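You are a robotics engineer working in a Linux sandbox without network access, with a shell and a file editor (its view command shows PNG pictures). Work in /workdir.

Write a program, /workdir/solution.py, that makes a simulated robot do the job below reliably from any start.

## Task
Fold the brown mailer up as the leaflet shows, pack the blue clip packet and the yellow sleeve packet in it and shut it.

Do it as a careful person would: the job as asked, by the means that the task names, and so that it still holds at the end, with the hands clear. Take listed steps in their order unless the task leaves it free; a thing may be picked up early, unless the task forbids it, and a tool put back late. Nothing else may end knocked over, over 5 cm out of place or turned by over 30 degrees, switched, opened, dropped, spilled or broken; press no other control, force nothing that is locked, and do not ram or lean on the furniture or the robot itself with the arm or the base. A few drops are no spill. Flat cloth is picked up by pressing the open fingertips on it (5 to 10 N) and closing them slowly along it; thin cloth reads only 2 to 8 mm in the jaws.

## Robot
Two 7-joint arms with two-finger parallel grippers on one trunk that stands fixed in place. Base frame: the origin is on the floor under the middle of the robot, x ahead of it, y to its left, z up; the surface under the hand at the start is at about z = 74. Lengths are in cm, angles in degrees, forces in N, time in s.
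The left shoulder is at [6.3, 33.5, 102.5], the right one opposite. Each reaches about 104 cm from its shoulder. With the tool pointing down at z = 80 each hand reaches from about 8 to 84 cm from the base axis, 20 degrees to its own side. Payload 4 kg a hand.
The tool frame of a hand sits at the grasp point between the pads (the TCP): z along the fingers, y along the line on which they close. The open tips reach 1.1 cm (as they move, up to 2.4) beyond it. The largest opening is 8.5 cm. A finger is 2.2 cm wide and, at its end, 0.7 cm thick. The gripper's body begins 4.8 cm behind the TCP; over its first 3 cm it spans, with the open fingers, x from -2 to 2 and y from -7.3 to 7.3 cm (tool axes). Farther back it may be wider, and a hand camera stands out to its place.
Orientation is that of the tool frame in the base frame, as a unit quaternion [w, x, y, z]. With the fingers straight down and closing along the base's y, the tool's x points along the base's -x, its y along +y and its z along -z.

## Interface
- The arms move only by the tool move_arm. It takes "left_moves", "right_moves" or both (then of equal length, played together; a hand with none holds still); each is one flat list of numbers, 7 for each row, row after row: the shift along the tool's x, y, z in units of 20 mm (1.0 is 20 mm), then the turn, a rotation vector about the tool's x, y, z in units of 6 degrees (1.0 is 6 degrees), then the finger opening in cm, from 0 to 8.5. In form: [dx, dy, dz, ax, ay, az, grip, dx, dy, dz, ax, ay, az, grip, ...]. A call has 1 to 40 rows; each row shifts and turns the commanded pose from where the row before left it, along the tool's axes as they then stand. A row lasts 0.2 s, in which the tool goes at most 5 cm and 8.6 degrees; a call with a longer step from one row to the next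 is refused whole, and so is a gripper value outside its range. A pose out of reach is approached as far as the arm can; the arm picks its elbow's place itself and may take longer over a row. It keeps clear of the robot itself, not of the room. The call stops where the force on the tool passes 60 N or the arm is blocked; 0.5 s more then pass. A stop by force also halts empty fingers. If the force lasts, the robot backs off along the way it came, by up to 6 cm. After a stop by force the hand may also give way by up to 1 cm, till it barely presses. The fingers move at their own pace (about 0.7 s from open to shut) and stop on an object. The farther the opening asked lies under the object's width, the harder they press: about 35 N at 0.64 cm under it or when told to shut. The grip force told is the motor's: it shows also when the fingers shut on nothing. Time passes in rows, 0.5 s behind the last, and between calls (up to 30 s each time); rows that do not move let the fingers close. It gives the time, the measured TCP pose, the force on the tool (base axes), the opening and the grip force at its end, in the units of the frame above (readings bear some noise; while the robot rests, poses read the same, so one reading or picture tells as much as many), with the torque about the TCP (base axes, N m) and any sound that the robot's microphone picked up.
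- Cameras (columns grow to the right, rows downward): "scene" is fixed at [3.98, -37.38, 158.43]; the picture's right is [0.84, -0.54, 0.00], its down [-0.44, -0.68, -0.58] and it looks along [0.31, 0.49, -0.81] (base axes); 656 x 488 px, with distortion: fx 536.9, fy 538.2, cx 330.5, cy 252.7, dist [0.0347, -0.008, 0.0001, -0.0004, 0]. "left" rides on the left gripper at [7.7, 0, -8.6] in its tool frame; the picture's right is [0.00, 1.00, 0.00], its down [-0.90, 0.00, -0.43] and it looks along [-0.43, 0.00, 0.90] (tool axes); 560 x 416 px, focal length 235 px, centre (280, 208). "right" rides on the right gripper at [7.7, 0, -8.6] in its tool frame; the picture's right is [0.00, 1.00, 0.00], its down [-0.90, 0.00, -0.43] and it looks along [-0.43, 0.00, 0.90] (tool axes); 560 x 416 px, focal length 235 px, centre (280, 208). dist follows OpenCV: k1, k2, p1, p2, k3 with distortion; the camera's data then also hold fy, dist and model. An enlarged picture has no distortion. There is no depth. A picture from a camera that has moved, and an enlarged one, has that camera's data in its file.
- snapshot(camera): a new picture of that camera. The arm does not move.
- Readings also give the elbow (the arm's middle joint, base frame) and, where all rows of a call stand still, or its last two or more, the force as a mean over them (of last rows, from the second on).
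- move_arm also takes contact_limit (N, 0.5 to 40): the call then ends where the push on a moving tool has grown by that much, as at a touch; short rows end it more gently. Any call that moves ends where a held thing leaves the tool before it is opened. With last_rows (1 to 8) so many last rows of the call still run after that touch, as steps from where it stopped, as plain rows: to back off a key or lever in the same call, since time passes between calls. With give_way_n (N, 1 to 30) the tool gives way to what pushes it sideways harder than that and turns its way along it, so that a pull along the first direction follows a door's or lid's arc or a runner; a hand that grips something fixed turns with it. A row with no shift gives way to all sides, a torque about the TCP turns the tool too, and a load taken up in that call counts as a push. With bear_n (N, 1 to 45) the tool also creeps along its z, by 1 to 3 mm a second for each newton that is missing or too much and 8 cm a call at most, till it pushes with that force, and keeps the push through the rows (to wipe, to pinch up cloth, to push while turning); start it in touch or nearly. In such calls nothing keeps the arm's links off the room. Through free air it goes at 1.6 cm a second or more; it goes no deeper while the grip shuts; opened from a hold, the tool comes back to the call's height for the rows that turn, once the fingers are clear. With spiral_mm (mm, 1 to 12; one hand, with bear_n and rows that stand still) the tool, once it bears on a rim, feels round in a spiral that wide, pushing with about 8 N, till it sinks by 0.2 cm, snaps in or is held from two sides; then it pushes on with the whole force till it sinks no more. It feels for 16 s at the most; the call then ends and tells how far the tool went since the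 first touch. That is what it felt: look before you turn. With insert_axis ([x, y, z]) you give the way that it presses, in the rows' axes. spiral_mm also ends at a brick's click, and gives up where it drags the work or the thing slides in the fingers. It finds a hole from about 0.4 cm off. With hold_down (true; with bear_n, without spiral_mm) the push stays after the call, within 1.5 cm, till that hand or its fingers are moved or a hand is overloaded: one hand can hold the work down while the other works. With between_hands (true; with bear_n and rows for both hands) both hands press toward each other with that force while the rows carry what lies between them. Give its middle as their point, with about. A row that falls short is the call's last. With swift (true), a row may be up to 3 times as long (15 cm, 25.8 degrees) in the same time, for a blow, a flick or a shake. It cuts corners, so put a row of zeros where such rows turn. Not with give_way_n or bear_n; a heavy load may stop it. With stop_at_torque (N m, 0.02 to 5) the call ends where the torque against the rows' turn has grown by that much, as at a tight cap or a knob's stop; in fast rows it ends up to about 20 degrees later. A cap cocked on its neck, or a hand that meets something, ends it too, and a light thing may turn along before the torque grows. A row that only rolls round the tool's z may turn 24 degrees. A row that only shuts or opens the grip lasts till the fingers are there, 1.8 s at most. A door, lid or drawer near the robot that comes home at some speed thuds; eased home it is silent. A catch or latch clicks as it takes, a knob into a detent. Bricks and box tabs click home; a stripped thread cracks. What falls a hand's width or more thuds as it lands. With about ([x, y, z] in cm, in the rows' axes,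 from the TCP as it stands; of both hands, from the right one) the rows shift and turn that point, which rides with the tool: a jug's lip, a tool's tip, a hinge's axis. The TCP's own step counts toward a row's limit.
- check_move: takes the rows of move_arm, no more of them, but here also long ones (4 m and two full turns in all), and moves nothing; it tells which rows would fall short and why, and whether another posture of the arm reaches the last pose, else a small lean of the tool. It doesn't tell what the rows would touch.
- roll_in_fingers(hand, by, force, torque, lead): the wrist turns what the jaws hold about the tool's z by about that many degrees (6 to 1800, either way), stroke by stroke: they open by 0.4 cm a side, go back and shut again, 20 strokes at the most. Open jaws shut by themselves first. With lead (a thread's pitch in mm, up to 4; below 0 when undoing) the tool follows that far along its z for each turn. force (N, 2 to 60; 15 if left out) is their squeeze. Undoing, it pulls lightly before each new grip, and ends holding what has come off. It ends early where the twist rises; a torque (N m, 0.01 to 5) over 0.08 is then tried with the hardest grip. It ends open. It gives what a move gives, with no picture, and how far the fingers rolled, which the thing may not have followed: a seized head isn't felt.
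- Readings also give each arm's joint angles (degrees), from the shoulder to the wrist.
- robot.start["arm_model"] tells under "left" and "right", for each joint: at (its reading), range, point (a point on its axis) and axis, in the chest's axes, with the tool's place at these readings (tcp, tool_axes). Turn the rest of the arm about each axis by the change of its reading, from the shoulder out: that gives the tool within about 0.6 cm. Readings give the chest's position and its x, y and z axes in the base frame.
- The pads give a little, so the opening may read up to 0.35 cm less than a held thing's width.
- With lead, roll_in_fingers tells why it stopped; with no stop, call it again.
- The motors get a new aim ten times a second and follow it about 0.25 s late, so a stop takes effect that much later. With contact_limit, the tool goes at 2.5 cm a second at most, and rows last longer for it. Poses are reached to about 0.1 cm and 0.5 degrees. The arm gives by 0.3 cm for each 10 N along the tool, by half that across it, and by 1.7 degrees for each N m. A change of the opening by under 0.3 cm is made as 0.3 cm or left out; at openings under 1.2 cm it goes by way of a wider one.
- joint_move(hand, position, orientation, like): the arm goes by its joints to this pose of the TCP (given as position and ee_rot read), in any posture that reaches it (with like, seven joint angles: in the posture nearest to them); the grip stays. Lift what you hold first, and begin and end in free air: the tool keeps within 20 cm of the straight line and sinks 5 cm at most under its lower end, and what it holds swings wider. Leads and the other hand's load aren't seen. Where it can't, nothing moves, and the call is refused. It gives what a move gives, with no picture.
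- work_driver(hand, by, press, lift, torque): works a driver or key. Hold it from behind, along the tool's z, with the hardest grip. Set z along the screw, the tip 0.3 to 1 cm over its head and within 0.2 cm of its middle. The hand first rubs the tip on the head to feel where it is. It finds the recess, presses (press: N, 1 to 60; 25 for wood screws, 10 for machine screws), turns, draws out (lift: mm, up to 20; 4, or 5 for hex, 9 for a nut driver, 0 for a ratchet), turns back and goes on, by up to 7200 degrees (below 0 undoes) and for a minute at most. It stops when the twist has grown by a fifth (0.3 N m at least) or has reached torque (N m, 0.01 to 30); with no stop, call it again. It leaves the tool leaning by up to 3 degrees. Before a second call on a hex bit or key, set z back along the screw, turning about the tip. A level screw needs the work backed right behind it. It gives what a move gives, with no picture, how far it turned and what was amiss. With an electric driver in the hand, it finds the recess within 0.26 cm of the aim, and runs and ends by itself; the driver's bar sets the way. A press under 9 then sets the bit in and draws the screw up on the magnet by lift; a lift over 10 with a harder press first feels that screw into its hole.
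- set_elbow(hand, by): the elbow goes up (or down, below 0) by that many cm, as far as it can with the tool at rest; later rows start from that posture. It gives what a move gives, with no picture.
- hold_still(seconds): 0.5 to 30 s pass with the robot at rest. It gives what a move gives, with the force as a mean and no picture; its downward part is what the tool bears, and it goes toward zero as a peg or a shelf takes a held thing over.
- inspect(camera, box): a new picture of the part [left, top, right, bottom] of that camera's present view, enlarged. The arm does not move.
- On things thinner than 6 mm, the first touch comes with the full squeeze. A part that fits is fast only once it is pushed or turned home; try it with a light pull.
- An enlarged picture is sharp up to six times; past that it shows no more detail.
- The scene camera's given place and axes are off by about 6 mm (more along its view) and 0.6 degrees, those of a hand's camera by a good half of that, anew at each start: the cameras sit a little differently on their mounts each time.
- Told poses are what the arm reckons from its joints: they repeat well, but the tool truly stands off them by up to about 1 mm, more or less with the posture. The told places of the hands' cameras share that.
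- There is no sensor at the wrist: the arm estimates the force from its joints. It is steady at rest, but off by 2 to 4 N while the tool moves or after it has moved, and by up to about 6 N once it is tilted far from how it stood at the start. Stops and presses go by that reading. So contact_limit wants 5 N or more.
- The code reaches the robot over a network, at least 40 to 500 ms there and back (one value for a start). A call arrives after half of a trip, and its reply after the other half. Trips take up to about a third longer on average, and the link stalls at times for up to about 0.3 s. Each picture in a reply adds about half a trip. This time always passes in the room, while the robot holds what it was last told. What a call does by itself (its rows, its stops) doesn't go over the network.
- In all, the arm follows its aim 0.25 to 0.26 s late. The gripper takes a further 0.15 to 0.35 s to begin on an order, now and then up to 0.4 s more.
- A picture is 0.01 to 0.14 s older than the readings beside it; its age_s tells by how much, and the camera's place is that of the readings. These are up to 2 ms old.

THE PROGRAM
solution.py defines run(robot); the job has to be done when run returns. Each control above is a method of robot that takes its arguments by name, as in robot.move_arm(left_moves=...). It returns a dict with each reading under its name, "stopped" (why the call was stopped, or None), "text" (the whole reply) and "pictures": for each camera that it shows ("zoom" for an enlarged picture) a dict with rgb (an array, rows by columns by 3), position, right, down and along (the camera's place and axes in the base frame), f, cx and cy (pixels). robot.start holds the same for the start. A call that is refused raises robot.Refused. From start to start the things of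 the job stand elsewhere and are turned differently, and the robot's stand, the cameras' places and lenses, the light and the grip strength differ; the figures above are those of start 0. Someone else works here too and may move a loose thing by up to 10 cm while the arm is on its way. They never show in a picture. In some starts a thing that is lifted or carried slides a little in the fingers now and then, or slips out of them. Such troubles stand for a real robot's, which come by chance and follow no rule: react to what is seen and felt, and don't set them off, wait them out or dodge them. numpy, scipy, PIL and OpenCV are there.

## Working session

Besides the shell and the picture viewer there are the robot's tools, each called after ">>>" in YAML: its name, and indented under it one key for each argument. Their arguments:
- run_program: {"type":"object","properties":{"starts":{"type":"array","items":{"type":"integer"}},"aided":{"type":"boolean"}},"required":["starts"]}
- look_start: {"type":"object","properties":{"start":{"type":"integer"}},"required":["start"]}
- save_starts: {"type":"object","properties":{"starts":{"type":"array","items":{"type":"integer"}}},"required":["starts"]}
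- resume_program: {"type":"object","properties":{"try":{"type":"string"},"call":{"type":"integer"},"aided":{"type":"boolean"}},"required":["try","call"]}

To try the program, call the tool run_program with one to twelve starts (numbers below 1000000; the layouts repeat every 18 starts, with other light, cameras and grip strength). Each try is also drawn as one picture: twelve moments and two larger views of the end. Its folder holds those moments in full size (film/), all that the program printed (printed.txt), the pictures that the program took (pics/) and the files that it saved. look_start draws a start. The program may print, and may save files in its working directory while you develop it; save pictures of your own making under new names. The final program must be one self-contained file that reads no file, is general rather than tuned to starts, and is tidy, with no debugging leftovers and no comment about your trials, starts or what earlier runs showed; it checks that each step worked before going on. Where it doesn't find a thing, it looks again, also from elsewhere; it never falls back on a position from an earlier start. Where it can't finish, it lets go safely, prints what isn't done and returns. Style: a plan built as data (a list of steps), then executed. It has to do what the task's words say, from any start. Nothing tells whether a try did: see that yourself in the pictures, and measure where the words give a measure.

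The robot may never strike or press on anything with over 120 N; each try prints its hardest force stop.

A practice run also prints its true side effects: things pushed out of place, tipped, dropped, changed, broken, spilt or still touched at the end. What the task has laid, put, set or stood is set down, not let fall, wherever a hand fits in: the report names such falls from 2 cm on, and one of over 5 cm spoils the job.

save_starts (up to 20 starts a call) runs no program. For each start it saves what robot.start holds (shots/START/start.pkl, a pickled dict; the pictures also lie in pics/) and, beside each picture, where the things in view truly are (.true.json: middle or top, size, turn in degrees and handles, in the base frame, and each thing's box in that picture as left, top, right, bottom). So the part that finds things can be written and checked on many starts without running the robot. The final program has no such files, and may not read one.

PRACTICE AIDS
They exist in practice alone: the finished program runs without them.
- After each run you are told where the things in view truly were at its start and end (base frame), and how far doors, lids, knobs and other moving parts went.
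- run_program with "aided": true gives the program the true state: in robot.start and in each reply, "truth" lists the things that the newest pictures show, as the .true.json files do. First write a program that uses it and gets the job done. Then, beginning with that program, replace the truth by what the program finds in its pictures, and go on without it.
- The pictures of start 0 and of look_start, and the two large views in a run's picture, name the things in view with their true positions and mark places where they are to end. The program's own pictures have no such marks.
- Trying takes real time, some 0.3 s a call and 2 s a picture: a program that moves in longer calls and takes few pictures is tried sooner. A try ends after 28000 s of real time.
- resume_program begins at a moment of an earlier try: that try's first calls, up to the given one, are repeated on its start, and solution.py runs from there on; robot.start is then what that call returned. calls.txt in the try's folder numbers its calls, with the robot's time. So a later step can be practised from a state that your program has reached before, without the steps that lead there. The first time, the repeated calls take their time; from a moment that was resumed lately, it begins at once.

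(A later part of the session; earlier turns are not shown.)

```bash
cd /workdir && cp -r src tmp/src_066 && wc -l src/* && cat src/3_hands.py
```

```text
  151 src/1_geometry.py
   90 src/2_card.py
  147 src/3_hands.py
   96 src/4a_views.py
  205 src/4b_fit.py
  168 src/4c_eyes.py
   94 src/5_place.py
  156 src/6_job.py
  572 src/7_steps.py
  125 src/8_plan.py
 1804 total


# ---------------------------------------------------------------------------------------------------
# The hands

OPEN = 8.5
FINGER_WIDTH, FINGER_END = 2.2, 0.7
CAMERA_PLACE = np.array([7.7, 0, -8.6])
SHOULDERS = {side: np.array([6.3, 33.5 * sign, 102.5]) for side, sign in SIDES.items()}
ELBOW_OUT = {'left': [-70, 32, -82, 110, 2, 60, -5], 'right': [-20, 38, -70, 94, 12, 50, 140]}


class Slip(Mishap):
    """What was held has left the fingers."""


class Link:
    """Calls the robot and keeps its latest readings."""

    def __init__(self, robot):
        self.robot = robot
        self.readings = dict(robot.start)

    def call(self, control, **arguments):
        try:
            reply = getattr(self.robot, control)(**arguments)
        except self.robot.Refused as refusal:
            raise Mishap(f'{control} was refused: {refusal}') from refusal
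        self.readings.update(reply)
        return reply


class Hand:
    """One arm. Poses are given in the mailer's frame unless another frame is named."""

    def __init__(self, link, name, mailer):
        self.link, self.name, self.sign, self.mailer = link, name, SIDES[name], mailer
        self.target = self.measured()

    def reading(self, what):
        return self.link.readings[f'{self.name}_{what}']

    def measured(self):
        w, x, y, z = self.reading('ee_rot')
        axes = Rotation.from_quat([x, y, z, w]).as_matrix()
        grip = np.clip(self.reading('grip_width'), 0, OPEN)
        return Pose(self.reading('position') + axes[:, 2] * overhang(grip), axes, grip)

    def settle(self):
        """Takes the measured pose as the one that the next rows start from."""
        now, grip = self.measured(), self.target.grip
        self.target = Pose(now.tcp + now.axes[:, 2] * overhang(grip), now.axes, grip)

    @property
    def pose(self):
        return self.mailer.pose_from_base(self.target)

    def go(self, *poses, frame=None, step=4.2, turn=8.2, wait=0, carrying=False, **options):
        """Moves through poses in rows of at most `step` and `turn`. Tells whether it met a contact limit."""
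        path = self._path([(frame or self.mailer).pose_to_base(pose) for pose in poses], step, turn)
        path += path[-1:] * wait
        while path:
            reply = self.link.call('move_arm', **{f'{self.name}_moves': self._rows(path[:40])}, **options)
            why = reply['stopped']
            if why and 'left the tool' in why:
                row = int(re.search(r'row (\d+)', why).group(1))
                self.target = path[row - 1]
                self.settle()
                if carrying:
                    raise Slip(f'the {self.name} hand lost what it held')
                path = self._path(path[row - 1:], step, turn)
                continue
            self.target, path = path[:40][-1], path[40:]
            short = np.linalg.norm(self.measured().tcp - self.target.tcp) > 2.5
            if why or short or 'bear_n' in options:
                self.settle()
            if why and 'contact_limit' in options:
                return True
            if why or short and 'bear_n' not in options:
                raise Mishap(f'the {self.name} hand stopped: {why or "it fell short"}')
        return False

    def _path(self, poses, step, turn):
        path, last = [], self.target
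        for pose in poses:
            need = max(np.linalg.norm(pose.tcp - last.tcp) / step, np.linalg.norm(pose.tip - last.tip) / step,
                       np.linalg.norm(turn_between(last.axes, pose.axes)) / turn,
                       abs(pose.grip - last.grip) / 2.2)
            count = max(1, int(np.ceil(need - 1e-6)))
            path += [last.toward(pose, (i + 1) / count) for i in range(count)]
            last = pose
        return path

    def _rows(self, path):
        rows, last = [], self.target
        for pose in path:
            rows += [*last.axes.T @ (pose.tcp - last.tcp) / 2, *turn_between(last.axes, pose.axes) / 6,
                     np.clip(pose.grip, 0, OPEN)]
            last = pose
        return [float(number) for number in rows]

    def press(self, direction, force, rows, **options):
        self.go(self.pose, wait=rows, bear_n=force, insert_axis=list(self.pose.axes.T @ direction), **options)

    @property
    def elbow_swing(self):
        """How far the elbow has swung from above the arm toward its own side."""
        shoulder = SHOULDERS[self.name]
        arm, elbow = unit(self.measured().wrist - shoulder), self.reading('elbow') - shoulder
        up = unit(Z - arm * arm[2])
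        return self.sign * np.degrees(np.arctan2(elbow @ np.cross(up, arm), elbow @ up))

    def swing_to(self, pose):
        """Goes to a pose of the base frame by the joints, with the elbow out to its own side."""
        x, y, z, w = Rotation.from_matrix(pose.axes).as_quat()
        self.link.call('joint_move', hand=self.name, position=list(pose.tcp), orientation=[w, x, y, z],
                       like=ELBOW_OUT[self.name])
        self.target = self.measured()


def placing(point, at, axes, grip=0.0):
    """The pose that has a point of the tool (counted from the fingertips) at a place."""
    return Pose(at - axes @ point, axes, grip)


def touching(point, normal, axes, grip=0.0, finger=0):
    """The pose that has the shut fingertips, or the tip of one finger (+1 or -1), on a face."""
    span = finger * (grip / 2 + np.array([0, FINGER_END])) if finger else (-FINGER_END, FINGER_END)
    corners = np.array([(x * FINGER_WIDTH / 2, y, 0) for x in (-1, 1) for y in span])
    middle = corners.mean(0)
    clearance = (-(corners - middle) @ axes.T @ normal).max()
    return placing(middle, point + normal * clearance, axes, grip)


def viewpoint(eye, target, to_camera):
    """The pose whose camera, at `eye`, has the target in the part of its view that the fingers leave clear."""
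    axes = aim(np.subtract(eye, target), to_camera) @ rot(Y, 10)
    return Pose(eye + axes @ (overhang(OPEN) * Z - CAMERA_PLACE), axes, OPEN)


def strain(side, wrist, margin=0.0):
    """How far places of a wrist lie outside the room in which its arm works well."""
    reach = np.linalg.norm(wrist - SHOULDERS[side], axis=-1)
    other = SHOULDERS['left' if side == 'right' else 'right']
    apart = np.linalg.norm((wrist - other)[..., :2], axis=-1)
    return sum(np.maximum(0, excess + margin)
               for excess in (29 - reach, reach - 68, 21 - apart, 5 - wrist[..., 0]))
```

```bash
cd /workdir && cat src/6_job.py src/8_plan.py
```

```text
# ---------------------------------------------------------------------------------------------------
# The job's state, and the moves that several steps share

MAILER_SPOTS = [(40, 18), (52, 12), (34, 8)]
PACKET_SPOTS = [(45, -20), (62, -18), (32, -28), (48, 0)]


class Job:
    def __init__(self, robot):
        self.link = Link(robot)
        self.mailer = Mailer()
        self.hands = {side: Hand(self.link, side, self.mailer) for side in SIDES}
        self.left, self.right = self.hands['left'], self.hands['right']
        self.site = Site()
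        self.eyes = Eyes(self.link, self.hands, self.mailer, self.site)
        self.packets = {}
        self.achieved = set()

    def other(self, hand):
        return self.right if hand is self.left else self.left

    def lookout(self, hand):
        """The pose in the base frame, above and beside the mailer, from which a hand's camera watches it."""
        frame = Frame(self.mailer.x, self.mailer.y, np.clip(self.mailer.yaw, -5, 15))
        poses = [frame.pose_to_base(viewpoint((5 * hand.sign - 1 + du, (23 + dv) * hand.sign, 34), (3, 0, 5),
                                              hand.sign * X))
                 for du, dv in ((0, 0), (-5, 0), (5, 0), (-10, 0), (-10, 4))]
        return min(poses, key=lambda pose: strain(hand.name, pose.wrist))

    def rest(self, *hands):
        for hand in hands:
            hand.go(self.lookout(hand), frame=BASE, wait=1)
            hand.settle()
            if not 20 < hand.elbow_swing < 70:
                hand.swing_to(self.lookout(hand))

    def draw_back(self, hand, height):
        hand.settle()
        if hand.pose.tip[2] < height:
            if hand.reading('grip_width') > 0.15:
                hand.go(hand.pose.opened(min(OPEN, hand.reading('grip_width') + 1.5)), wait=2)
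            clear = hand.pose.backed(10)
            hand.go(clear, clear.raised(max(0, height - clear.tip[2])), step=2)
            hand.settle()
        self.rest(hand)

    def withdraw(self):
        """Lets go and takes both hands back the way they point, the one that bears less first."""
        for hand in sorted(self.hands.values(), key=lambda hand: hand.reading('force')[2]):
            for height in (22, 22, 14):
                try:
                    self.draw_back(hand, height)
                    break
                except Mishap as mishap:
                    print(f'While drawing back: {mishap}')

    def find_mailer(self):
        """Searches with the fixed camera, then with the hands' cameras, and leaves the hands watching."""
        def go_to_lookouts():
            for hand in self.hands.values():
                hand.swing_to(self.lookout(hand))
            self.rest(self.left, self.right)

        if not self.eyes.search(['scene']):
            for x, y in MAILER_SPOTS:
                self.mailer.put_at(Frame(x, y))
                go_to_lookouts()
                if self.eyes.search(SIDES) or self.eyes.search(['scene']):
                    break
            else:
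                raise Mishap('the mailer is nowhere to be seen')
        go_to_lookouts()

    def look(self, expected):
        def seen():
            return self.eyes.track(expected) if 'cameras' in self.achieved else self.eyes.calibrate()

        if not seen():
            self.find_mailer()
            if not seen():
                raise Mishap('the folds of the mailer cannot be made out')

    def confirm(self, hand):
        if not self.eyes.check(hand.name):
            raise Mishap('the mailer is not where it was')

    def survey(self, likely):
        """Views from the right hand: first of the likely places, then all over its side of the table."""
        for x, y in [(frame.x, frame.y) for frame in likely] + PACKET_SPOTS:
            eye = np.array([np.clip(x - 8, 28, 58), np.clip(y - 3, -40, self.mailer.y), TABLE + 32])
            self.right.go(viewpoint(eye, (x, y, TABLE), -X), frame=BASE, wait=1)
            yield self.eyes.view('right')

    def support(self, place):
        """The height of what a packet at this place lies on."""
        if np.all(abs(self.mailer.from_base(place)[:2]) < [5.2, 8.2]):
            return TABLE + CARD
        on_board = self.site.board is None or self.site.gap_to_board(place[None]) < 0
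        return TABLE + BOARD.height * on_board


def bear_on(hand, u, v, axes, force, grip=OPEN, swerve=0.0, height=9.0, check=lambda: None):
    """Presses a flat panel to the table and keeps it pressed. `swerve` keeps the way down clear of a wall."""
    pose = touching(np.array([u, v, CARD + 0.3]), Z, axes).opened(grip)
    hand.go(pose.moved(swerve, 0, height), step=4.2 if height > 5 else 1.2)
    check()
    hand.go(pose.moved(swerve, 0, 0.3), pose, step=4.2 if height > 5 else 1.2)
    hand.press(-Z, force, 2, hold_down=True)
    check()


def pin(job, hand, *where, **how):
    bear_on(hand, *where, **how, check=partial(job.confirm, job.other(hand)))


def unpin(job, hand, swerve=0.0):
    hand.go(hand.pose.raised(2.2), wait=1)
    hand.settle()
    hand.go(hand.pose.moved(swerve, 0, 0), hand.pose.moved(swerve, 0, 11))
    job.rest(hand)


def pry(hand, edge, outward, lead, axes, grip, rise, depth, end, yaw=8, tilt=45, dig=0.35):
    """Gets a fingertip under the free edge of a flat panel.

    One finger runs into the edge and lifts it by friction; the hand then swings the other one under it.
    `lead` is +1 if the first finger is the left one, seen from the panel. `end` is how far in and how
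    high the tips finish.
    """
    along = np.cross(Z, outward) * lead
    half = grip / 2 + FINGER_END
    first = np.array([-np.sign(axes[:, 0] @ outward) * FINGER_WIDTH / 2, np.sign(axes[:, 1] @ along) * half, 0])
    second = first * [1, -1, 1]
    roll = np.degrees(np.arcsin((rise - 0.15) / (2 * half)))

    def turned(swing, rolled, leaned):
        return rot(np.cross(Z, outward), leaned) @ rot(Z, swing * lead) @ rot(outward, rolled * lead) @ axes

    def by_first(inward, height, rolled):
        return placing(first, edge - outward * inward + Z * height + along * half, turned(yaw, rolled, 0), grip)

    def by_second(inward, height, rolled, leaned, swing=-yaw):
        return placing(second, edge - outward * inward + Z * height - along * half * cos(roll),
                       turned(swing, rolled, leaned), grip)

    hand.go(by_first(-0.9, 6, 0), by_first(-0.9, 1.5, 0), wait=1)
    hand.settle()
    hand.go(by_first(-0.9, 0.4, 0), by_first(-0.7, -dig, 0), step=1)
    hand.go(by_first(depth, -dig, 0), by_first(depth, -dig, 0), by_first(depth, rise * 0.4, roll * 0.4),
            by_first(depth + 0.1, rise, roll), step=0.6, turn=5)
    hand.go(by_second(depth + 0.1, 0.15, roll, 0), turn=5)
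    hand.go(by_second(depth + 0.3, 0.85, roll / 2, tilt / 3), by_second(depth * 0.6 + 0.9, 1.45, 0, tilt * 2 / 3),
            step=0.6, turn=4)
    hand.go(by_second(*end, 0, tilt, 0), step=0.8, turn=5)


# ---------------------------------------------------------------------------------------------------
# The plan

# `expected` holds the angles that a step should leave creases at. Its `needs` are seen to before each of its tries.
Step = namedtuple('Step', 'name act done expected needs tries', defaults=({}, (), 3))


def achieved(what):
    return lambda job: what in job.achieved


def packed(colour):
    return lambda job: colour in job.achieved and job.eyes.in_tray(colour) is not None


def in_its_half(colour):
    """The packet leaves room for the other one, for the wing and for the flap."""
    def done(job):
        places = job.eyes.in_tray(colour)
        if places is None:
            return False
        u, out = places[:, 0], places[:, 1] * np.sign(SLOTS[colour])
        return np.mean((u < -4.8) | (out < -1.3) | (out > 6.6)) < 0.02

    return done


def locked(side):
    def done(job):
        outer, top, inner = job.mailer.side_angles(side)
        return abs(outer - 90) < 5 and abs(outer + top + inner - 269) < 11

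    return done


def folding(name, act, folds, along={}, needs=()):
    """A step that is done once its creases are seen within their (lowest, usual, highest) angles.

    `along` gives the usual angles of other creases that it moves.
    """
    def done(job):
        return all(low <= job.mailer.angles[crease] <= high for crease, (low, _, high) in folds.items())

    return Step(name, act, done, {**along, **{crease: usual for crease, (_, usual, _) in folds.items()}}, needs)


def ears(angle, sides=SIDES, walls=('front', 'back')):
    return {f'{side} {wall} ear': angle for side in sides for wall in walls}


def placing_for(what, room, act=move_mailer, tries=3):
    return Step(f'make room for {what}', partial(act, room=room), lambda job: job.site.suits(room, job.mailer),
                tries=tries)


def build_plan():
    room_for_sides = placing_for('the sides', ROOM_FOR_SIDES)
    room_for_lid = placing_for('the lid', ROOM_FOR_LID)
    walls_upright = folding('set the walls upright', right_walls, {'front': (84, 88, 96), 'back': (84, 88, 96)})
    ears_in = {side: folding(f'fold the {side} ears in', partial(fold_ears, side=side), ears((EAR_IN, 96, 125), [side]),
                             {'front': 77, 'back': 78}, [room_for_sides]) for side in SIDES}
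    sides_in = [Step(f'roll the {side} side in', partial(roll_side, side=side), locked(side),
                     {f'{side} outer': 90, f'{side} top': 93, f'{side} inner': 86, **ears(90, [side])},
                     [room_for_sides, ears_in[side], *needs])
                for side, needs in (('right', [walls_upright]), ('left', []))]
    wings_up = {side: folding(f'fold the {side} wing', partial(fold_wing, side=side), {f'{side} wing': (90, 101, 125)},
                              {'lid': -38}, [room_for_lid]) for side in SIDES}
    flap_up = folding('fold the flap', fold_flap, {'flap': (40, 53, 80)}, {'lid': -38}, [room_for_lid])
    lid_ready = [wings_up['left'], flap_up, wings_up['right']]
    wings = {f'{side} wing': 101 for side in SIDES}
    lid_as_folded = {**wings, 'flap': 53}
    lid_open = folding('open the lid again', open_lid, {'lid': (-75, -38, -20)}, {**wings, 'flap': 40})
    blue_straight, yellow_straight = (Step(f'put the {colour} packet straight', partial(pack, colour=colour),
                                           in_its_half(colour), lid_as_folded) for colour in PACKETS)
    return [
        Step('find the blank', find_blank, achieved('blank')),
        Step('find the packets', find_board, achieved('board')),
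        placing_for('the front wall', ROOM_FOR_FRONT, slide_blank, tries=6),
        Step('adjust the cameras', calibrate, achieved('cameras')),
        folding('raise the front wall', raise_front, {'front': (72, 86, 100), 'back': (25, 38, 100)},
                ears(-30, walls=['front']), [placing_for('the front wall', ROOM_FOR_FRONT, slide_blank)]),
        folding('raise the back wall', raise_back, {'back': (76, 87, 100)}, {'lid': -36, **ears(-39, walls=['back'])},
                [placing_for('the back wall', ROOM_FOR_BACK)]),
        *ears_in.values(),
        *sides_in,
        *lid_ready,
        *(Step(f'pack the {colour} packet', partial(pack, colour=colour), packed(colour), lid_as_folded,
               [room_for_lid, *needs], tries=5) for colour, needs in (('blue', []), ('yellow', [blue_straight]))),
        folding('shut the lid', shut, {'lid': (72, 91, 110)}, {**wings, 'flap': 88},
                [lid_open, room_for_lid, blue_straight, yellow_straight, *lid_ready]),
        folding('press the lid home', press_home, {'lid': (85, 91, 110)}),
    ]


def carry_out(job, step):
    """Does a step until the cameras show it done. Tells whether they do."""
    for _ in range(step.tries):
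        if step.done(job):
            return True
        for need in step.needs:
            carry_out(job, need)
        try:
            step.act(job)
        except Mishap as mishap:
            print(f'Could not {step.name} this time: {mishap}')
            job.withdraw()
        job.look(step.expected)
    return step.done(job)


def run(robot):
    job, plan = Job(robot), build_plan()
    for index, step in enumerate(plan):
        try:
            done = carry_out(job, step)
        except Mishap as mishap:
            print(f'Could not {step.name}: {mishap}')
            done = False
        if not done:
            job.withdraw()
            print('Not done: ' + '; '.join(left.name for left in plan[index:]))
            return
    print('The mailer is folded, packed and shut.')
```

```bash
cd /workdir && sed -n 1,290p src/7_steps.py
```

```text
# ---------------------------------------------------------------------------------------------------
# The steps

def find_blank(job):
    job.find_mailer()
    job.look({})
    job.site.include(job.mailer)
    job.achieved.add('blank')


def find_board(job):
    def packets_in(view):
        places = {colour: packet_in(view, colour, job.support) for colour in PACKETS}
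        return {colour: place for colour, place in places.items() if place}

    for view in job.survey(packets_in(job.eyes.view('scene')).values()):
        seen = packets_in(view)
        job.packets.update(seen)
        for packet in seen.values():
            job.site.board = job.site.board or board_in(view, packet, job.mailer)
        if job.site.board and len(job.packets) == len(PACKETS):
            job.achieved.add('board')
            break
    job.rest(job.right)


def slide_blank(job, room):
    """Drags the flat blank by two fingertips. They slip a little, so the hand goes and turns farther."""
    hand, mailer = job.right, job.mailer
    job.site.include(mailer)
    route = job.site.route(room, mailer, job.site.best_place(room, mailer))
    pose = Pose((0, -17.8, CARD), aim(Z, Y), 6.8)
    hand.go(pose.raised(7))
    job.confirm(job.left)
    hand.go(pose.raised(0.3))
    hand.press(-Z, 12, 2)
    job.confirm(job.left)
    held, lag = hand.pose, np.clip(0.7 * (route[-1].yaw - mailer.yaw), -30, 30)
    path = [frame.pose_to_base(Pose(held.tip, rot(Z, lag * (i + 1) / len(route)) @ pose.axes, pose.grip))
            for i, frame in enumerate(route)]
    hand.go(*path, path[-1].moved(*0.8 * unit(path[-1].tip - path[-2].tip)), frame=BASE, step=1.2, turn=4, bear_n=12)
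    mailer.put_at(route[-1])
    hand.go(hand.pose.raised(8))
    job.rest(hand, job.left)


def calibrate(job):
    """Shows each camera the flat blank from several sides, which tells how it sits on its hand."""
    views = []
    for hand, tour in ((job.left, [((7, 14, 32), Y)]), (job.left, [((9, 4, 33), -Y)]),
                       (job.right, [((3, -6, 32), Y), ((8, -14, 32), X), ((3, -10, 32), Y)])):
        try:
            for eye, to_camera in tour:
                hand.go(viewpoint(np.array(eye, float), (7, 0, 0), to_camera), wait=1)
                views.append(job.eyes.view_of_mailer(hand.name))
        except Mishap as mishap:
            print(f'A view is left out: {mishap}')
        job.rest(hand)
    if job.eyes.calibrate(views):
        job.achieved.add('cameras')


def raise_front(job):
    """A crease springs back by nearly half, so the wall is folded almost flat onto the base.

    The lid has no edge to be lifted by. With the back wall pinned, the front edge therefore first takes the
    base up, which leaves the lid standing off the table once the base is flat again.
    """
    hand, holder, mailer = job.right, job.left, job.mailer
    tilt = next((t for t in (45, 40, 35, 30)
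                 if not strain('right', mailer.to_base([-8.5, 0, 2.6] + 33.4 * lean(180, t)))), 28)

    def behind(angle):
        axes = aim(lean(180, min(tilt, np.interp(angle, (90, 150), (42, 28)))), -X)
        return touching(*outside('front', {'front': angle}, -10, 0), axes).opened(6)

    def under_base(angle):
        point = 5.16 * X + 14.2 * slope(180 - angle)
        return touching(point, slope(270 - angle), aim(lean(180, tilt), -X)).opened(6)

    def get_behind():
        hand.go(aside)
        if mailer.angles['front'] < 40:
            pry(hand, np.array([-11.05, 0, 0]), -X, -1, aim(Z, -X), 6, 1.1, 1.3, (2.6, 2.6), tilt=tilt)
        else:
            hand.go(behind(35).raised(10), behind(35))

    aside = Pose((-13, -16, 16), aim(lean(-120, 15), -X), 6)
    on_base = (2.9, 0, aim(lean(0, 5), X), 33)
    if mailer.angles['back'] < 25:
        pin(job, holder, 8.3, 0, aim(lean(0, 14), X), 30)
        get_behind()
        hand.go(*map(under_base, range(15, 95, 11)), step=2, wait=3)
        hand.go(*map(under_base, range(80, 10, -15)), behind(35), step=2.5)
        holder.go(holder.pose.raised(4.5))
        holder.settle()
        bear_on(holder, *on_base, height=4.5)
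    else:
        pin(job, holder, *on_base)
        get_behind()
    hand.go(*map(behind, (60, 75, 90, 105, 120, 135, 145, 155)), step=1.5)
    hand.press(slope(-70), 26, 14)
    hand.go(*map(behind, (150, 140, 120, 100, 80, 70)), behind(70).moved(-4, 0, 8), step=1.5)
    hand.settle()
    hand.go(aside)
    job.rest(hand)
    unpin(job, holder)


def raise_back(job):
    """Gets under the lid from the side, walks down to the back wall and folds that almost flat."""
    hand, mailer = job.left, job.mailer
    low, middle, high = aim([0.41, 0.8, 0.45], slope(140)), aim([0.45, 0.65, 0.62], Z), aim([0.42, 0.35, 0.83], X)

    def behind(back, lid, u, v):
        axes = (blend(low, middle, np.clip((back - 60) / 20, 0, 1)) if back < 80
                else blend(middle, high, min(1, (back - 80) / 25)))
        return touching(*outside('lid' if u > 11.06 else 'back', {'back': back, 'lid': lid}, u, v), axes)

    pin(job, job.right, -2.3, 0, aim(lean(180, 14), -X), 35, swerve=1.2)
    under = behind(min(50, mailer.angles['back'] - 12), min(0, mailer.angles['lid'] + 10), 15.5, 5.8)
    hand.go(under.moved(2, 11, 12), under.moved(2, 11, 1), under)
    hand.go(behind(60, 6, 15.5, 5.8), behind(80, 5, 15, 5.2), behind(95, 0, 14.5, 4.2), behind(105, -3, 12.5, 3.2),
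            step=2)
    hand.go(*[behind(angle, 0, 9.4, v) for angle, v in ((110, 3), (120, 2), (135, 1), (150, 1))], step=1.5)
    hand.press(slope(-110), 34, 28)
    last = behind(110, 0, 9.4, 1)
    hand.go(behind(140, 0, 9.4, 1), behind(120, 0, 9.4, 1), last.moved(4, 0, 5), last.moved(8, 5, 13),
            last.moved(8, 17, 14), step=1.5)
    hand.settle()
    job.rest(hand)
    unpin(job, job.right, swerve=1.2)


def move_mailer(job, room):
    """Slides the mailer along by its front wall."""
    hand, mailer = job.right, job.mailer
    route = job.site.route(room, mailer, job.site.best_place(room, mailer))
    pose = Pose((-5.16 - 3.5 * cos(mailer.angles['front']), -3, 2.6), aim(Z, Y), 4.5)
    hand.go(pose.raised(9))
    job.confirm(job.left)
    hand.go(pose, pose.opened(0), wait=2)
    job.confirm(job.left)
    hand.go(*[frame.pose_to_base(pose.opened(0)) for frame in route], frame=BASE, step=1.5, turn=3, wait=1)
    mailer.put_at(route[-1])
    hand.go(pose, pose, pose, pose.raised(9))
    job.rest(hand, job.left)


EAR_IN = 80


def fold_ear(job, hand, end):
    """Folds the ear at the front (-1) or back (+1) flat against its wall."""
    side = hand.sign

    def axes_at(angle):
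        return aim(lean(side * (90 + end * np.interp(angle, (0, 90, 165), (-5, 0, 15))), 58), Z)

    def behind(angle):
        along = np.array([-end * sin(angle), side * cos(angle), 0])
        normal = np.array([end * cos(angle), side * sin(angle), 0])
        return touching(np.array([end * 5.16, side * 8.48, 1.6]) + 3.6 * along + normal * CARD / 2, normal,
                        axes_at(angle))

    beside = Pose((end * 11, side * 10.6, 1.7), axes_at(0))
    hand.go(beside.moved(0, side * 7, 6), beside.moved(0, side * 5, 1.5), beside)
    hand.go(*map(behind, (*range(0, 172, 15), 172)), step=1.2, wait=2)
    job.link.call('hold_still', seconds=5)
    hand.go(*map(behind, (150, 130, 110, 90, 75)), behind(75).moved(0, side * 6, 5), step=1.5)


def pin_side(job, hand):
    pin(job, hand, 0, hand.sign * 15.5, aim(Z, hand.sign * X), 30)


def fold_ears(job, side):
    hand = job.hands[side]
    pin_side(job, job.other(hand))
    hand.go(Pose((0, hand.sign * 20, 12), aim(lean(hand.sign * 90, 58), Z)))
    for end, wall in ((1, 'back'), (-1, 'front')):
        if job.mailer.angles[f'{side} {wall} ear'] < EAR_IN:
            fold_ear(job, hand, end)
    job.rest(hand)
    unpin(job, job.other(hand))


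def right_walls(job):
    """Pushes a wall that leans outward against its stop, so that it springs back to the top of its range."""
    hand = job.left
    pin(job, job.right, -0.5, 0, aim(lean(180, 4), -X), 26)
    hand.go(Pose((0, 20, 12), aim(lean(90, 58), Z)))
    for end in (-1, 1):
        axes = aim(lean(90 - end * 5, 64), Z)

        def behind(angle, v):
            return touching(np.array([end * (5.3 + 3.2 * cos(angle)), v, 3.2]), end * X, axes)

        hand.go(behind(45, 17).raised(6), behind(45, 11).raised(0.5), behind(45, 6.8))
        hand.go(behind(97, 6.8), step=0.5, wait=2)
        hand.go(behind(50, 6.8), behind(50, 11).raised(0.5), behind(50, 17).raised(7), step=2)
    job.rest(hand)
    unpin(job, job.right)


def roll_side(job, side):
    """Raises an outer wall, rolls the inner wall over the ears and presses its tab into the slot."""
    hand = job.hands[side]
    holder, sign = job.other(hand), hand.sign

    def on_inner(outer, top, both, depth):
        angles = {f'{side} outer': outer, f'{side} top': top, f'{side} inner': both - top}
        return outside(f'{side} inner', angles, 0, sign * (15.41 + depth))

    def astride(tilt):
        return rot(Y, -8 if sign > 0 else 0) @ aim(lean(sign * 90, tilt), sign * X)

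    def over(top, both, depth, tilt, grip=None):
        """One finger is on the inner wall; the other one keeps the outer wall upright."""
        point, normal = on_inner(90, top, both, depth)
        return touching(point, normal, astride(tilt), grip or (9.0 - sign * point[1]) / cos(tilt), finger=1)

    pin(job, holder, 0, -sign * 4.5, aim(lean(-sign * 90, 10), lean(90 - 20 * (sign > 0), 90)), 35, grip=0)
    outer, top, inner = job.mailer.side_angles(side)
    if top + inner > 55:
        pushing = [touching(*outside(f'{side} outer', {f'{side} outer': angle}, 0, sign * 13.3), astride(45), OPEN,
                            finger=-1) for angle in (max(30, outer - 12), 60, 75, 90)]
        hand.go(pushing[0].backed(9), pushing[0])
        hand.go(*pushing[1:], over(55, 90, 3.9, 20, 5.2), step=1)
    else:
        lifting = aim(lean(sign * 90, 45), Y)
        path = [touching(*on_inner(angle, 8, 15, 3.9), lifting).opened(5 if angle < 60 else 0)
                for angle in (25, 40, 55, 70, 85)]
        hand.go(Pose((0, sign * 23, 12), aim(Z, Y), 5))
        if outer + top + inner < 35:
            pry(hand, np.array([0, sign * 21.12, 0]), sign * Y, sign, aim(Z, Y), 5, 1.1, 1.4, (2.4, 2.6), tilt=40)
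        else:
            hand.go(path[0].backed(8), path[0].moved(0, sign * 2, -1))
        hand.go(*path, touching(*on_inner(90, 10, 20, 3.9), astride(45)), step=2)
        hand.go(over(24, 40, 3.9, 38, 2.5), over(40, 65, 3.9, 28, 5.2), over(55, 90, 3.9, 20, 5.2), step=1.5)
    for stage in ((65, 110, 3.7, 16), (80, 118, 2.2, 16), (94, 122, 1.0, 16), (92, 140, 1.8, 12),
                  (90, 148, 3.3, 5), (90, 152, 5, 0), (88, 162, 5, 0), (78, 170, 5, 0), (70, 178, 5, 0)):
        hand.go(over(*stage), step=0.5, wait=1)
    squeeze = hand.pose
    for _ in range(3):
        hand.go(squeeze.opened(0.6), wait=3)
        home = hand.reading('grip_width') < 1.2
        hand.go(squeeze.opened(1.3), wait=3)
        if home:
            break
    hand.go(squeeze.opened(3), wait=3)
    on_top = Pose((0, sign * 8.4, 6.5), astride(0))
    hand.go(squeeze.opened(3).raised(7), on_top.raised(2), wait=2)
    hand.settle()
    hand.go(on_top)
    hand.press(-Z, 30, 5)
    hand.go(hand.pose.raised(5), hand.pose.moved(0, sign * 10, 9))
    hand.settle()
    job.rest(hand)
    unpin(job, holder)


def grasp_right_wall(job):
    pose = Pose((-1.55, -8.5, 2.8), aim(lean(180, 10), -X), 4.5)
    job.right.go(pose.backed(9.5))
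    job.confirm(job.left)
    job.right.go(pose)
    job.right.go(pose.opened(0), wait=2)
    job.confirm(job.left)


def release_right_wall(job):
    pose = job.right.pose.opened(4.5)
    job.right.go(pose, pose, pose, pose.backed(9))
    job.rest(job.right)


def pin_left_wall(job):
    """Bears on the top of the left wall, which keeps the hand clear of the lid."""
    pose = placing(-X * FINGER_WIDTH / 2, np.array([0, 8.1, 6.45]), aim(lean(90, 16), Y), 7)
    job.left.go(pose.moved(0, 2, 7), pose.raised(1.5), wait=1)
    job.left.settle()
    job.confirm(job.right)
    job.left.go(pose.raised(0.2))
    job.left.press(-Z, 35, 2, hold_down=True)
    job.confirm(job.right)
```

```bash
cd /workdir && sed -n 290,572p src/7_steps.py
```

```text
def fold_wing(job, side):
    """One finger sweeps the wing round; both then squeeze it against the lid."""
    hand, mailer = job.hands[side], job.mailer
    sign = hand.sign
    if side == 'left':
        grasp_right_wall(job)
    else:
        pin_left_wall(job)
    hinge, rest = mailer.lid_hinge, mailer.lid_slope

    def jaws(swing, out, front, rear):
        """`front` and `rear` are how far the fingers stand before the lid, which has swung along."""
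        lid = rest + swing
        grip = max(0, front - FINGER_END - rear)
        tip = hinge + 3.6 * slope(lid) + (front - FINGER_END - grip / 2) * slope(lid + 90) + sign * (7.7 + out) * Y
        return Pose(tip, aim(sign * Y * cos(16) + slope(lid) * sin(16), slope(lid)), grip)

    behind = jaws(0, 3, -1.3, 0)
    hand.go(Pose((6, sign * 22, 15), aim(lean(sign * 90, 60), slope(rest))), behind.backed(6), behind, wait=1)
    hand.settle()
    hand.go(*[jaws(swing, 3.3 * cos(wing) + 0.4 * sin(wing), 3.3 * sin(wing) - 0.14, -1.8 - swing * 0.06)
              for wing, swing in ((0, 0), (15, 8), (30, 14), (45, 18), (60, 18), (75, 14))],
            jaws(8, 0.3, 3.4, -2.2), jaws(0, -1.4, 3.4, -1.5), jaws(0, -3.1, 3.2, -1), jaws(0, -3.2, 1.5, -0.15),
            step=0.6, turn=3, wait=2)
    job.link.call('hold_still', seconds=6)
    hand.go(jaws(0, -3.1, 3.2, -1), jaws(0, -1.4, 4.2, -1.5), jaws(0, 0.3, 4.4, -1.5), jaws(0, 2.8, 4.4, -1.5),
            jaws(0, 9, 4.4, -1.5).raised(3), step=1)
    job.rest(hand)
    if side == 'left':
        release_right_wall(job)
    else:
        unpin(job, job.left)


def fold_flap(job):
    """Pinches the flap from the side and rolls the wrist."""
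    hand, mailer = job.right, job.mailer
    pin_left_wall(job)
    hinge, lid, now = mailer.lid_hinge, mailer.lid_slope, mailer.angles['flap']

    def on_flap(angle, out, grip):
        along = slope(lid + angle)
        return Pose(hinge + 9.96 * slope(lid) + 3 * along - out * Y, aim(along * sin(14) - Y * cos(14), along), grip)

    hand.go(Pose((6, -22, 20), aim(lean(-90, 60), slope(lid)), 4), on_flap(now, 15, 4), on_flap(now, 4.2, 4), wait=1)
    hand.settle()
    hand.go(on_flap(now, 4.2, 0), wait=2)
    hand.go(*[on_flap(angle, 4.2, 0) for angle in (30, 60, 85, 106) if angle > now], wait=2)
    hand.go(on_flap(85, 4.2, 0), on_flap(62, 4.2, 0))
    hand.go(*[on_flap(62, 4.2, 3.5)] * 3, on_flap(62, 16, 3.5))
    job.rest(hand)
    unpin(job, job.left)


SLOTS = {'blue': 3.1, 'yellow': -3.45}
TIPS_ABOVE_SUPPORT = 0.35


def seek_packet(job, colour, likely):
    for view in job.survey([likely]):
        packet = packet_in(view, colour, job.support)
        if packet:
            return packet
    raise Mishap(f'the {colour} packet is nowhere to be seen')


def nudge(job, colour, goal, roll=0):
    """Slides a packet to a goal by the fingertips on its top."""
    hand, packet = job.right, job.packets[colour]
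    on_top = Pose((0, 0, PACKETS[colour].height), rot(X, roll) @ aim(Z, X), 1.2 if roll else 2)
    hand.go(on_top.raised(6), frame=packet)
    hand.go(on_top.raised(0.4), frame=packet, step=2, contact_limit=10)
    hand.press(-Z, 8, 2)
    hand.go(goal.pose_to_base(packet.pose_from_base(hand.target)), frame=BASE, step=0.6, turn=4, bear_n=8)
    hand.go(hand.pose.raised(6))
    job.packets[colour] = goal


def crowding(job, view, colour):
    """How far a packet has to go sideways before the fingers fit on both sides of it."""
    packet, size = job.packets[colour], PACKETS[colour]
    others = [(view.on_level(coloured(view, other), packet.z + size.height), 2.1) for other in PACKETS if other != colour]
    others.append((job.mailer.to_base(rim([rectangle(5.3, 8.9)])), 5.0))
    if packet.z == TABLE:
        others.append((job.site.board.to_base(rim([rectangle(BOARD.length / 2, BOARD.width / 2)])), 2.1))
    shifts = [0.0]
    for points, room in others:
        shifts += [-np.sign(v) * max(0, size.width / 2 + room - abs(v)) for u, v, _ in packet.from_base(points)
                   if abs(u) < 2.2]
    return max(shifts, key=abs)


def grasp_packet(job, colour):
    """Takes a packet across its width, once a look from just above has shown that it lies there, and free."""
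    hand, size = job.right, PACKETS[colour]
    grasp = Pose((0, 0, TIPS_ABOVE_SUPPORT), aim(Z, X), size.width + 2.6)
    for _ in range(8):
        before = job.packets[colour]
        before.yaw = 150 + wrapped(before.yaw - 150, 180)
        hand.go(grasp.raised(7), frame=before, wait=1)
        hand.settle()
        view = job.eyes.view('right')
        packet = job.packets[colour] = packet_in(view, colour, job.support) or seek_packet(job, colour, before)
        packet.yaw = before.yaw + wrapped(packet.yaw - before.yaw, 180)
        if packet.distance(before) < 1.5 and abs(packet.yaw - before.yaw) < 8:
            shift = crowding(job, view, colour)
            if not shift:
                break
            nudge(job, colour, Frame(*packet.to_base([0, shift + np.sign(shift), 0])[:2], packet.yaw, packet.z))
    else:
        raise Mishap(f'the {colour} packet cannot be got at')
    if hand.go(grasp.raised(3), grasp.raised(0.3), frame=packet, step=2, contact_limit=10):
        raise Mishap(f'something is in the way of the {colour} packet')
    held = grasp.opened(size.width - 0.6)
    hand.go(grasp, held, frame=packet, wait=4)
    if abs(hand.reading('grip_width') - size.width) > 0.5:
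        raise Mishap(f'the {colour} packet is not in the fingers')
    return packet.pose_to_base(held)


def set_down(hand, pose):
    """Lowers a held packet to where it should meet its support, and lets go if it does meet it there."""
    hand.go(pose.backed(0.9), step=1.5, contact_limit=10, carrying=True)
    if hand.pose.tip[2] > pose.tip[2] + 1.4:
        raise Mishap('the packet met something on its way down')
    hand.go(pose.raised(-0.8), step=0.4, contact_limit=6, carrying=True)
    loose = hand.pose.opened(hand.reading('grip_width') + 0.85)
    hand.go(loose, wait=3)
    hand.go(loose.backed(3), loose.backed(9))


def holding(u, v, height, grip, roll=0):
    """The pose that holds a packet lengthwise in the mailer with its underside at a height."""
    return Pose((u, v, height + TIPS_ABOVE_SUPPORT), rot(X, roll) @ aim(Z, -X), grip)


def carry_in(job, colour, from_outside):
    """Brings a packet in over the right wall and sets it in its half of the tray, the hand leaning off the wall.

    If that cannot be done, the packet is put back where it was taken.
    """
    def carry(*poses):
        hand.go(*poses, step=2.5, carrying=True)
        way.extend(poses)

    hand, mailer, way = job.right, job.mailer, []
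    taken, v = grasp_packet(job, colour), SLOTS[colour]
    beside, over = holding(-2.2, -14, 7.6, taken.grip), holding(0, min(0, v + 1.4), 7.6, taken.grip)
    try:
        hand.go(hand.pose.raised(2.6), step=1.5, carrying=True)
        if from_outside:
            carry(beside.moved(0, -1, -3.6), beside)
            job.confirm(job.left)
            carry(beside.moved(0, 10, 0), over)
        else:
            carry(over)
        slide = slide_of(job.eyes.view('right'), colour, hand.measured().tip - TIPS_ABOVE_SUPPORT * Z, mailer.axes)
        if slide is None or np.any(abs(slide) > [2.3, 1.8, 18]):
            raise Mishap(f'the {colour} packet has shifted in the fingers')
        job.confirm(job.left)
        down = holding(0.15 - slide[0], v, CARD + 0.5, taken.grip, 11 * np.sign(v))
        carry(down.backed(7))
        set_down(hand, down)
    except Slip:
        job.packets[colour] = Frame(*hand.target.tip[:2], job.packets[colour].yaw)
        raise
    except Mishap:
        taken = mailer.pose_from_base(taken)
        carry(*way[::-1], taken.raised(5))
        set_down(hand, taken)
        raise


def arrange(job, colour, v):
    """Slides a packet across the tray to a place, while the other hand holds the mailer."""
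    hand, mailer = job.right, job.mailer
    hand.go(holding(-1, 0, 16, OPEN), holding(0, 0, 8, OPEN), wait=1)
    packet = packet_in(job.eyes.view('right'), colour, job.support)
    if packet is None:
        raise Mishap(f'the {colour} packet cannot be made out in the tray')
    packet.yaw = mailer.yaw + 180 + wrapped(packet.yaw - mailer.yaw, 180)
    job.packets[colour], now = packet, mailer.from_base(packet.origin)[1]
    if v or abs(now) > 1.2:
        job.rest(hand)
        pin_left_wall(job)
        hand.go(holding(-1, 0, 16, 2))
        nudge(job, colour, Frame(*mailer.to_base([0.15, v, 0])[:2], packet.yaw, packet.z), -10 * np.sign(v or now))
        job.rest(hand)
        unpin(job, job.left)


def pack(job, colour):
    """A packet that lies amiss in the tray is taken up again from its middle, or slid if the other one is there."""
    job.achieved.discard(colour)
    outside_tray, alone = job.eyes.in_tray(colour) is None, not job.achieved & set(PACKETS)
    if not outside_tray:
        arrange(job, colour, 0 if alone else SLOTS[colour])
    if outside_tray or alone:
        carry_in(job, colour, outside_tray)
    job.achieved.add(colour)
    job.rest(job.right)


def open_lid(job):
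    """Hooks a lid that stands half shut, between its wing and its flap, and swings it back."""
    hand, mailer = job.right, job.mailer
    pin_left_wall(job)
    arc = [Pose(mailer.lid_hinge + 9.8 * slope(angle) - 5 * Y, aim(lean(-90, 62), Z))
           for angle in np.linspace(min(172, mailer.lid_slope + 16), 22, 14)]
    hand.go(arc[0].backed(10).raised(4), arc[0].backed(6), wait=1)
    hand.settle()
    hand.go(*arc, step=1.5, wait=10)
    hand.go(*arc[:-8:-1], arc[-7].backed(10), step=1.5)
    job.rest(hand)
    unpin(job, job.left)


def over_lid(angle, aside=3):
    """The axes of the right hand as it works on the lid, with its wrist toward an angle from u."""
    return aim(slope(angle) * cos(aside) - Y * sin(aside), Y)


def on_lid(mailer, lid, along, tool, grip):
    point = mailer.lid_hinge - 0.5 * Y + along * slope(lid) + 0.2 * slope(lid - 90)
    return placing(Y * grip / 2, point, over_lid(tool), grip)


def press_lid(job):
    hand = job.right
    hand.go(on_lid(job.mailer, 172, 6.5, 90, OPEN), step=1, turn=5)
    hand.go(on_lid(job.mailer, 184, 6.5, 86, OPEN), step=1, turn=5)
    job.link.call('hold_still', seconds=10)
    hand.go(hand.pose.raised(1), step=0.5)
    hand.go(hand.pose.raised(7), hand.pose.moved(0, -14, 11))
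    job.rest(hand)
    unpin(job, job.left)


def shut(job):
    """Swings the lid over by its flap, tucks the flap in behind the front wall and presses the lid home."""
    hand, mailer = job.right, job.mailer
    pin_left_wall(job)
    hinge, pinned = mailer.lid_hinge - 0.5 * Y, job.left.measured().tip[2]

    def on_flap(lid, flap):
        normal = slope(lid + flap - 90)
        return hinge + 9.96 * slope(lid) + 3.25 * slope(lid + flap) + normal * CARD / 2, normal

    def pushing(lid, flap, aside):
        return touching(*on_flap(lid, flap), over_lid(100, aside), 4.6, finger=-1)

    def spanning(lid, flap, tool):
        """One fingertip bends the flap while the other one rests on the lid."""
        point, normal = on_flap(lid, flap)[0], slope(lid - 90)
        grip = (0.2 - (point - hinge) @ normal) / (slope(tool - 90) @ normal)
        return placing(-Y * grip / 2, point, over_lid(tool), grip)

    def advance(poses, **pace):
        hand.go(*poses, **pace)
        caught, loose = hand.reading('force')[2] > 17, job.left.measured().tip[2] < pinned - 0.8
        if caught or loose:
            hand.go(*way[::-1], step=1.5, turn=5)
            raise Mishap('the lid has caught on a wall' if caught else 'the left hand has slid off the wall')
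        way.extend(poses)

    lid, flap, way = mailer.lid_slope, mailer.angles['flap'], []
    behind = pushing(lid, flap, 20).moved(*1.5 * on_flap(lid, flap)[1])
    advance([Pose((5, -12, 26), behind.axes, behind.grip), behind.raised(5), behind], wait=1)
    hand.settle()
    advance([pushing(*stage) for stage in ((60, 62, 20), (80, 70, 18), (100, 72, 15), (118, 74, 10), (130, 82, 5))
             if stage[0] > lid], step=1, turn=5)
    for stage in ((133, 100, 101), (133, 121, 104), (142, 120, 108), (150, 117, 112), (157, 112, 113)):
        advance([spanning(*stage)], step=0.7, turn=4)
    hand.go(on_lid(mailer, 158, 5.8, 108, 6), step=1, turn=5)
    hand.go(on_lid(mailer, 163, 6.2, 97, 8), step=1, turn=5)
    press_lid(job)


def press_home(job):
    pin_left_wall(job)
    job.right.go(on_lid(job.mailer, 172, 6.5, 90, OPEN).raised(8))
    press_lid(job)
```

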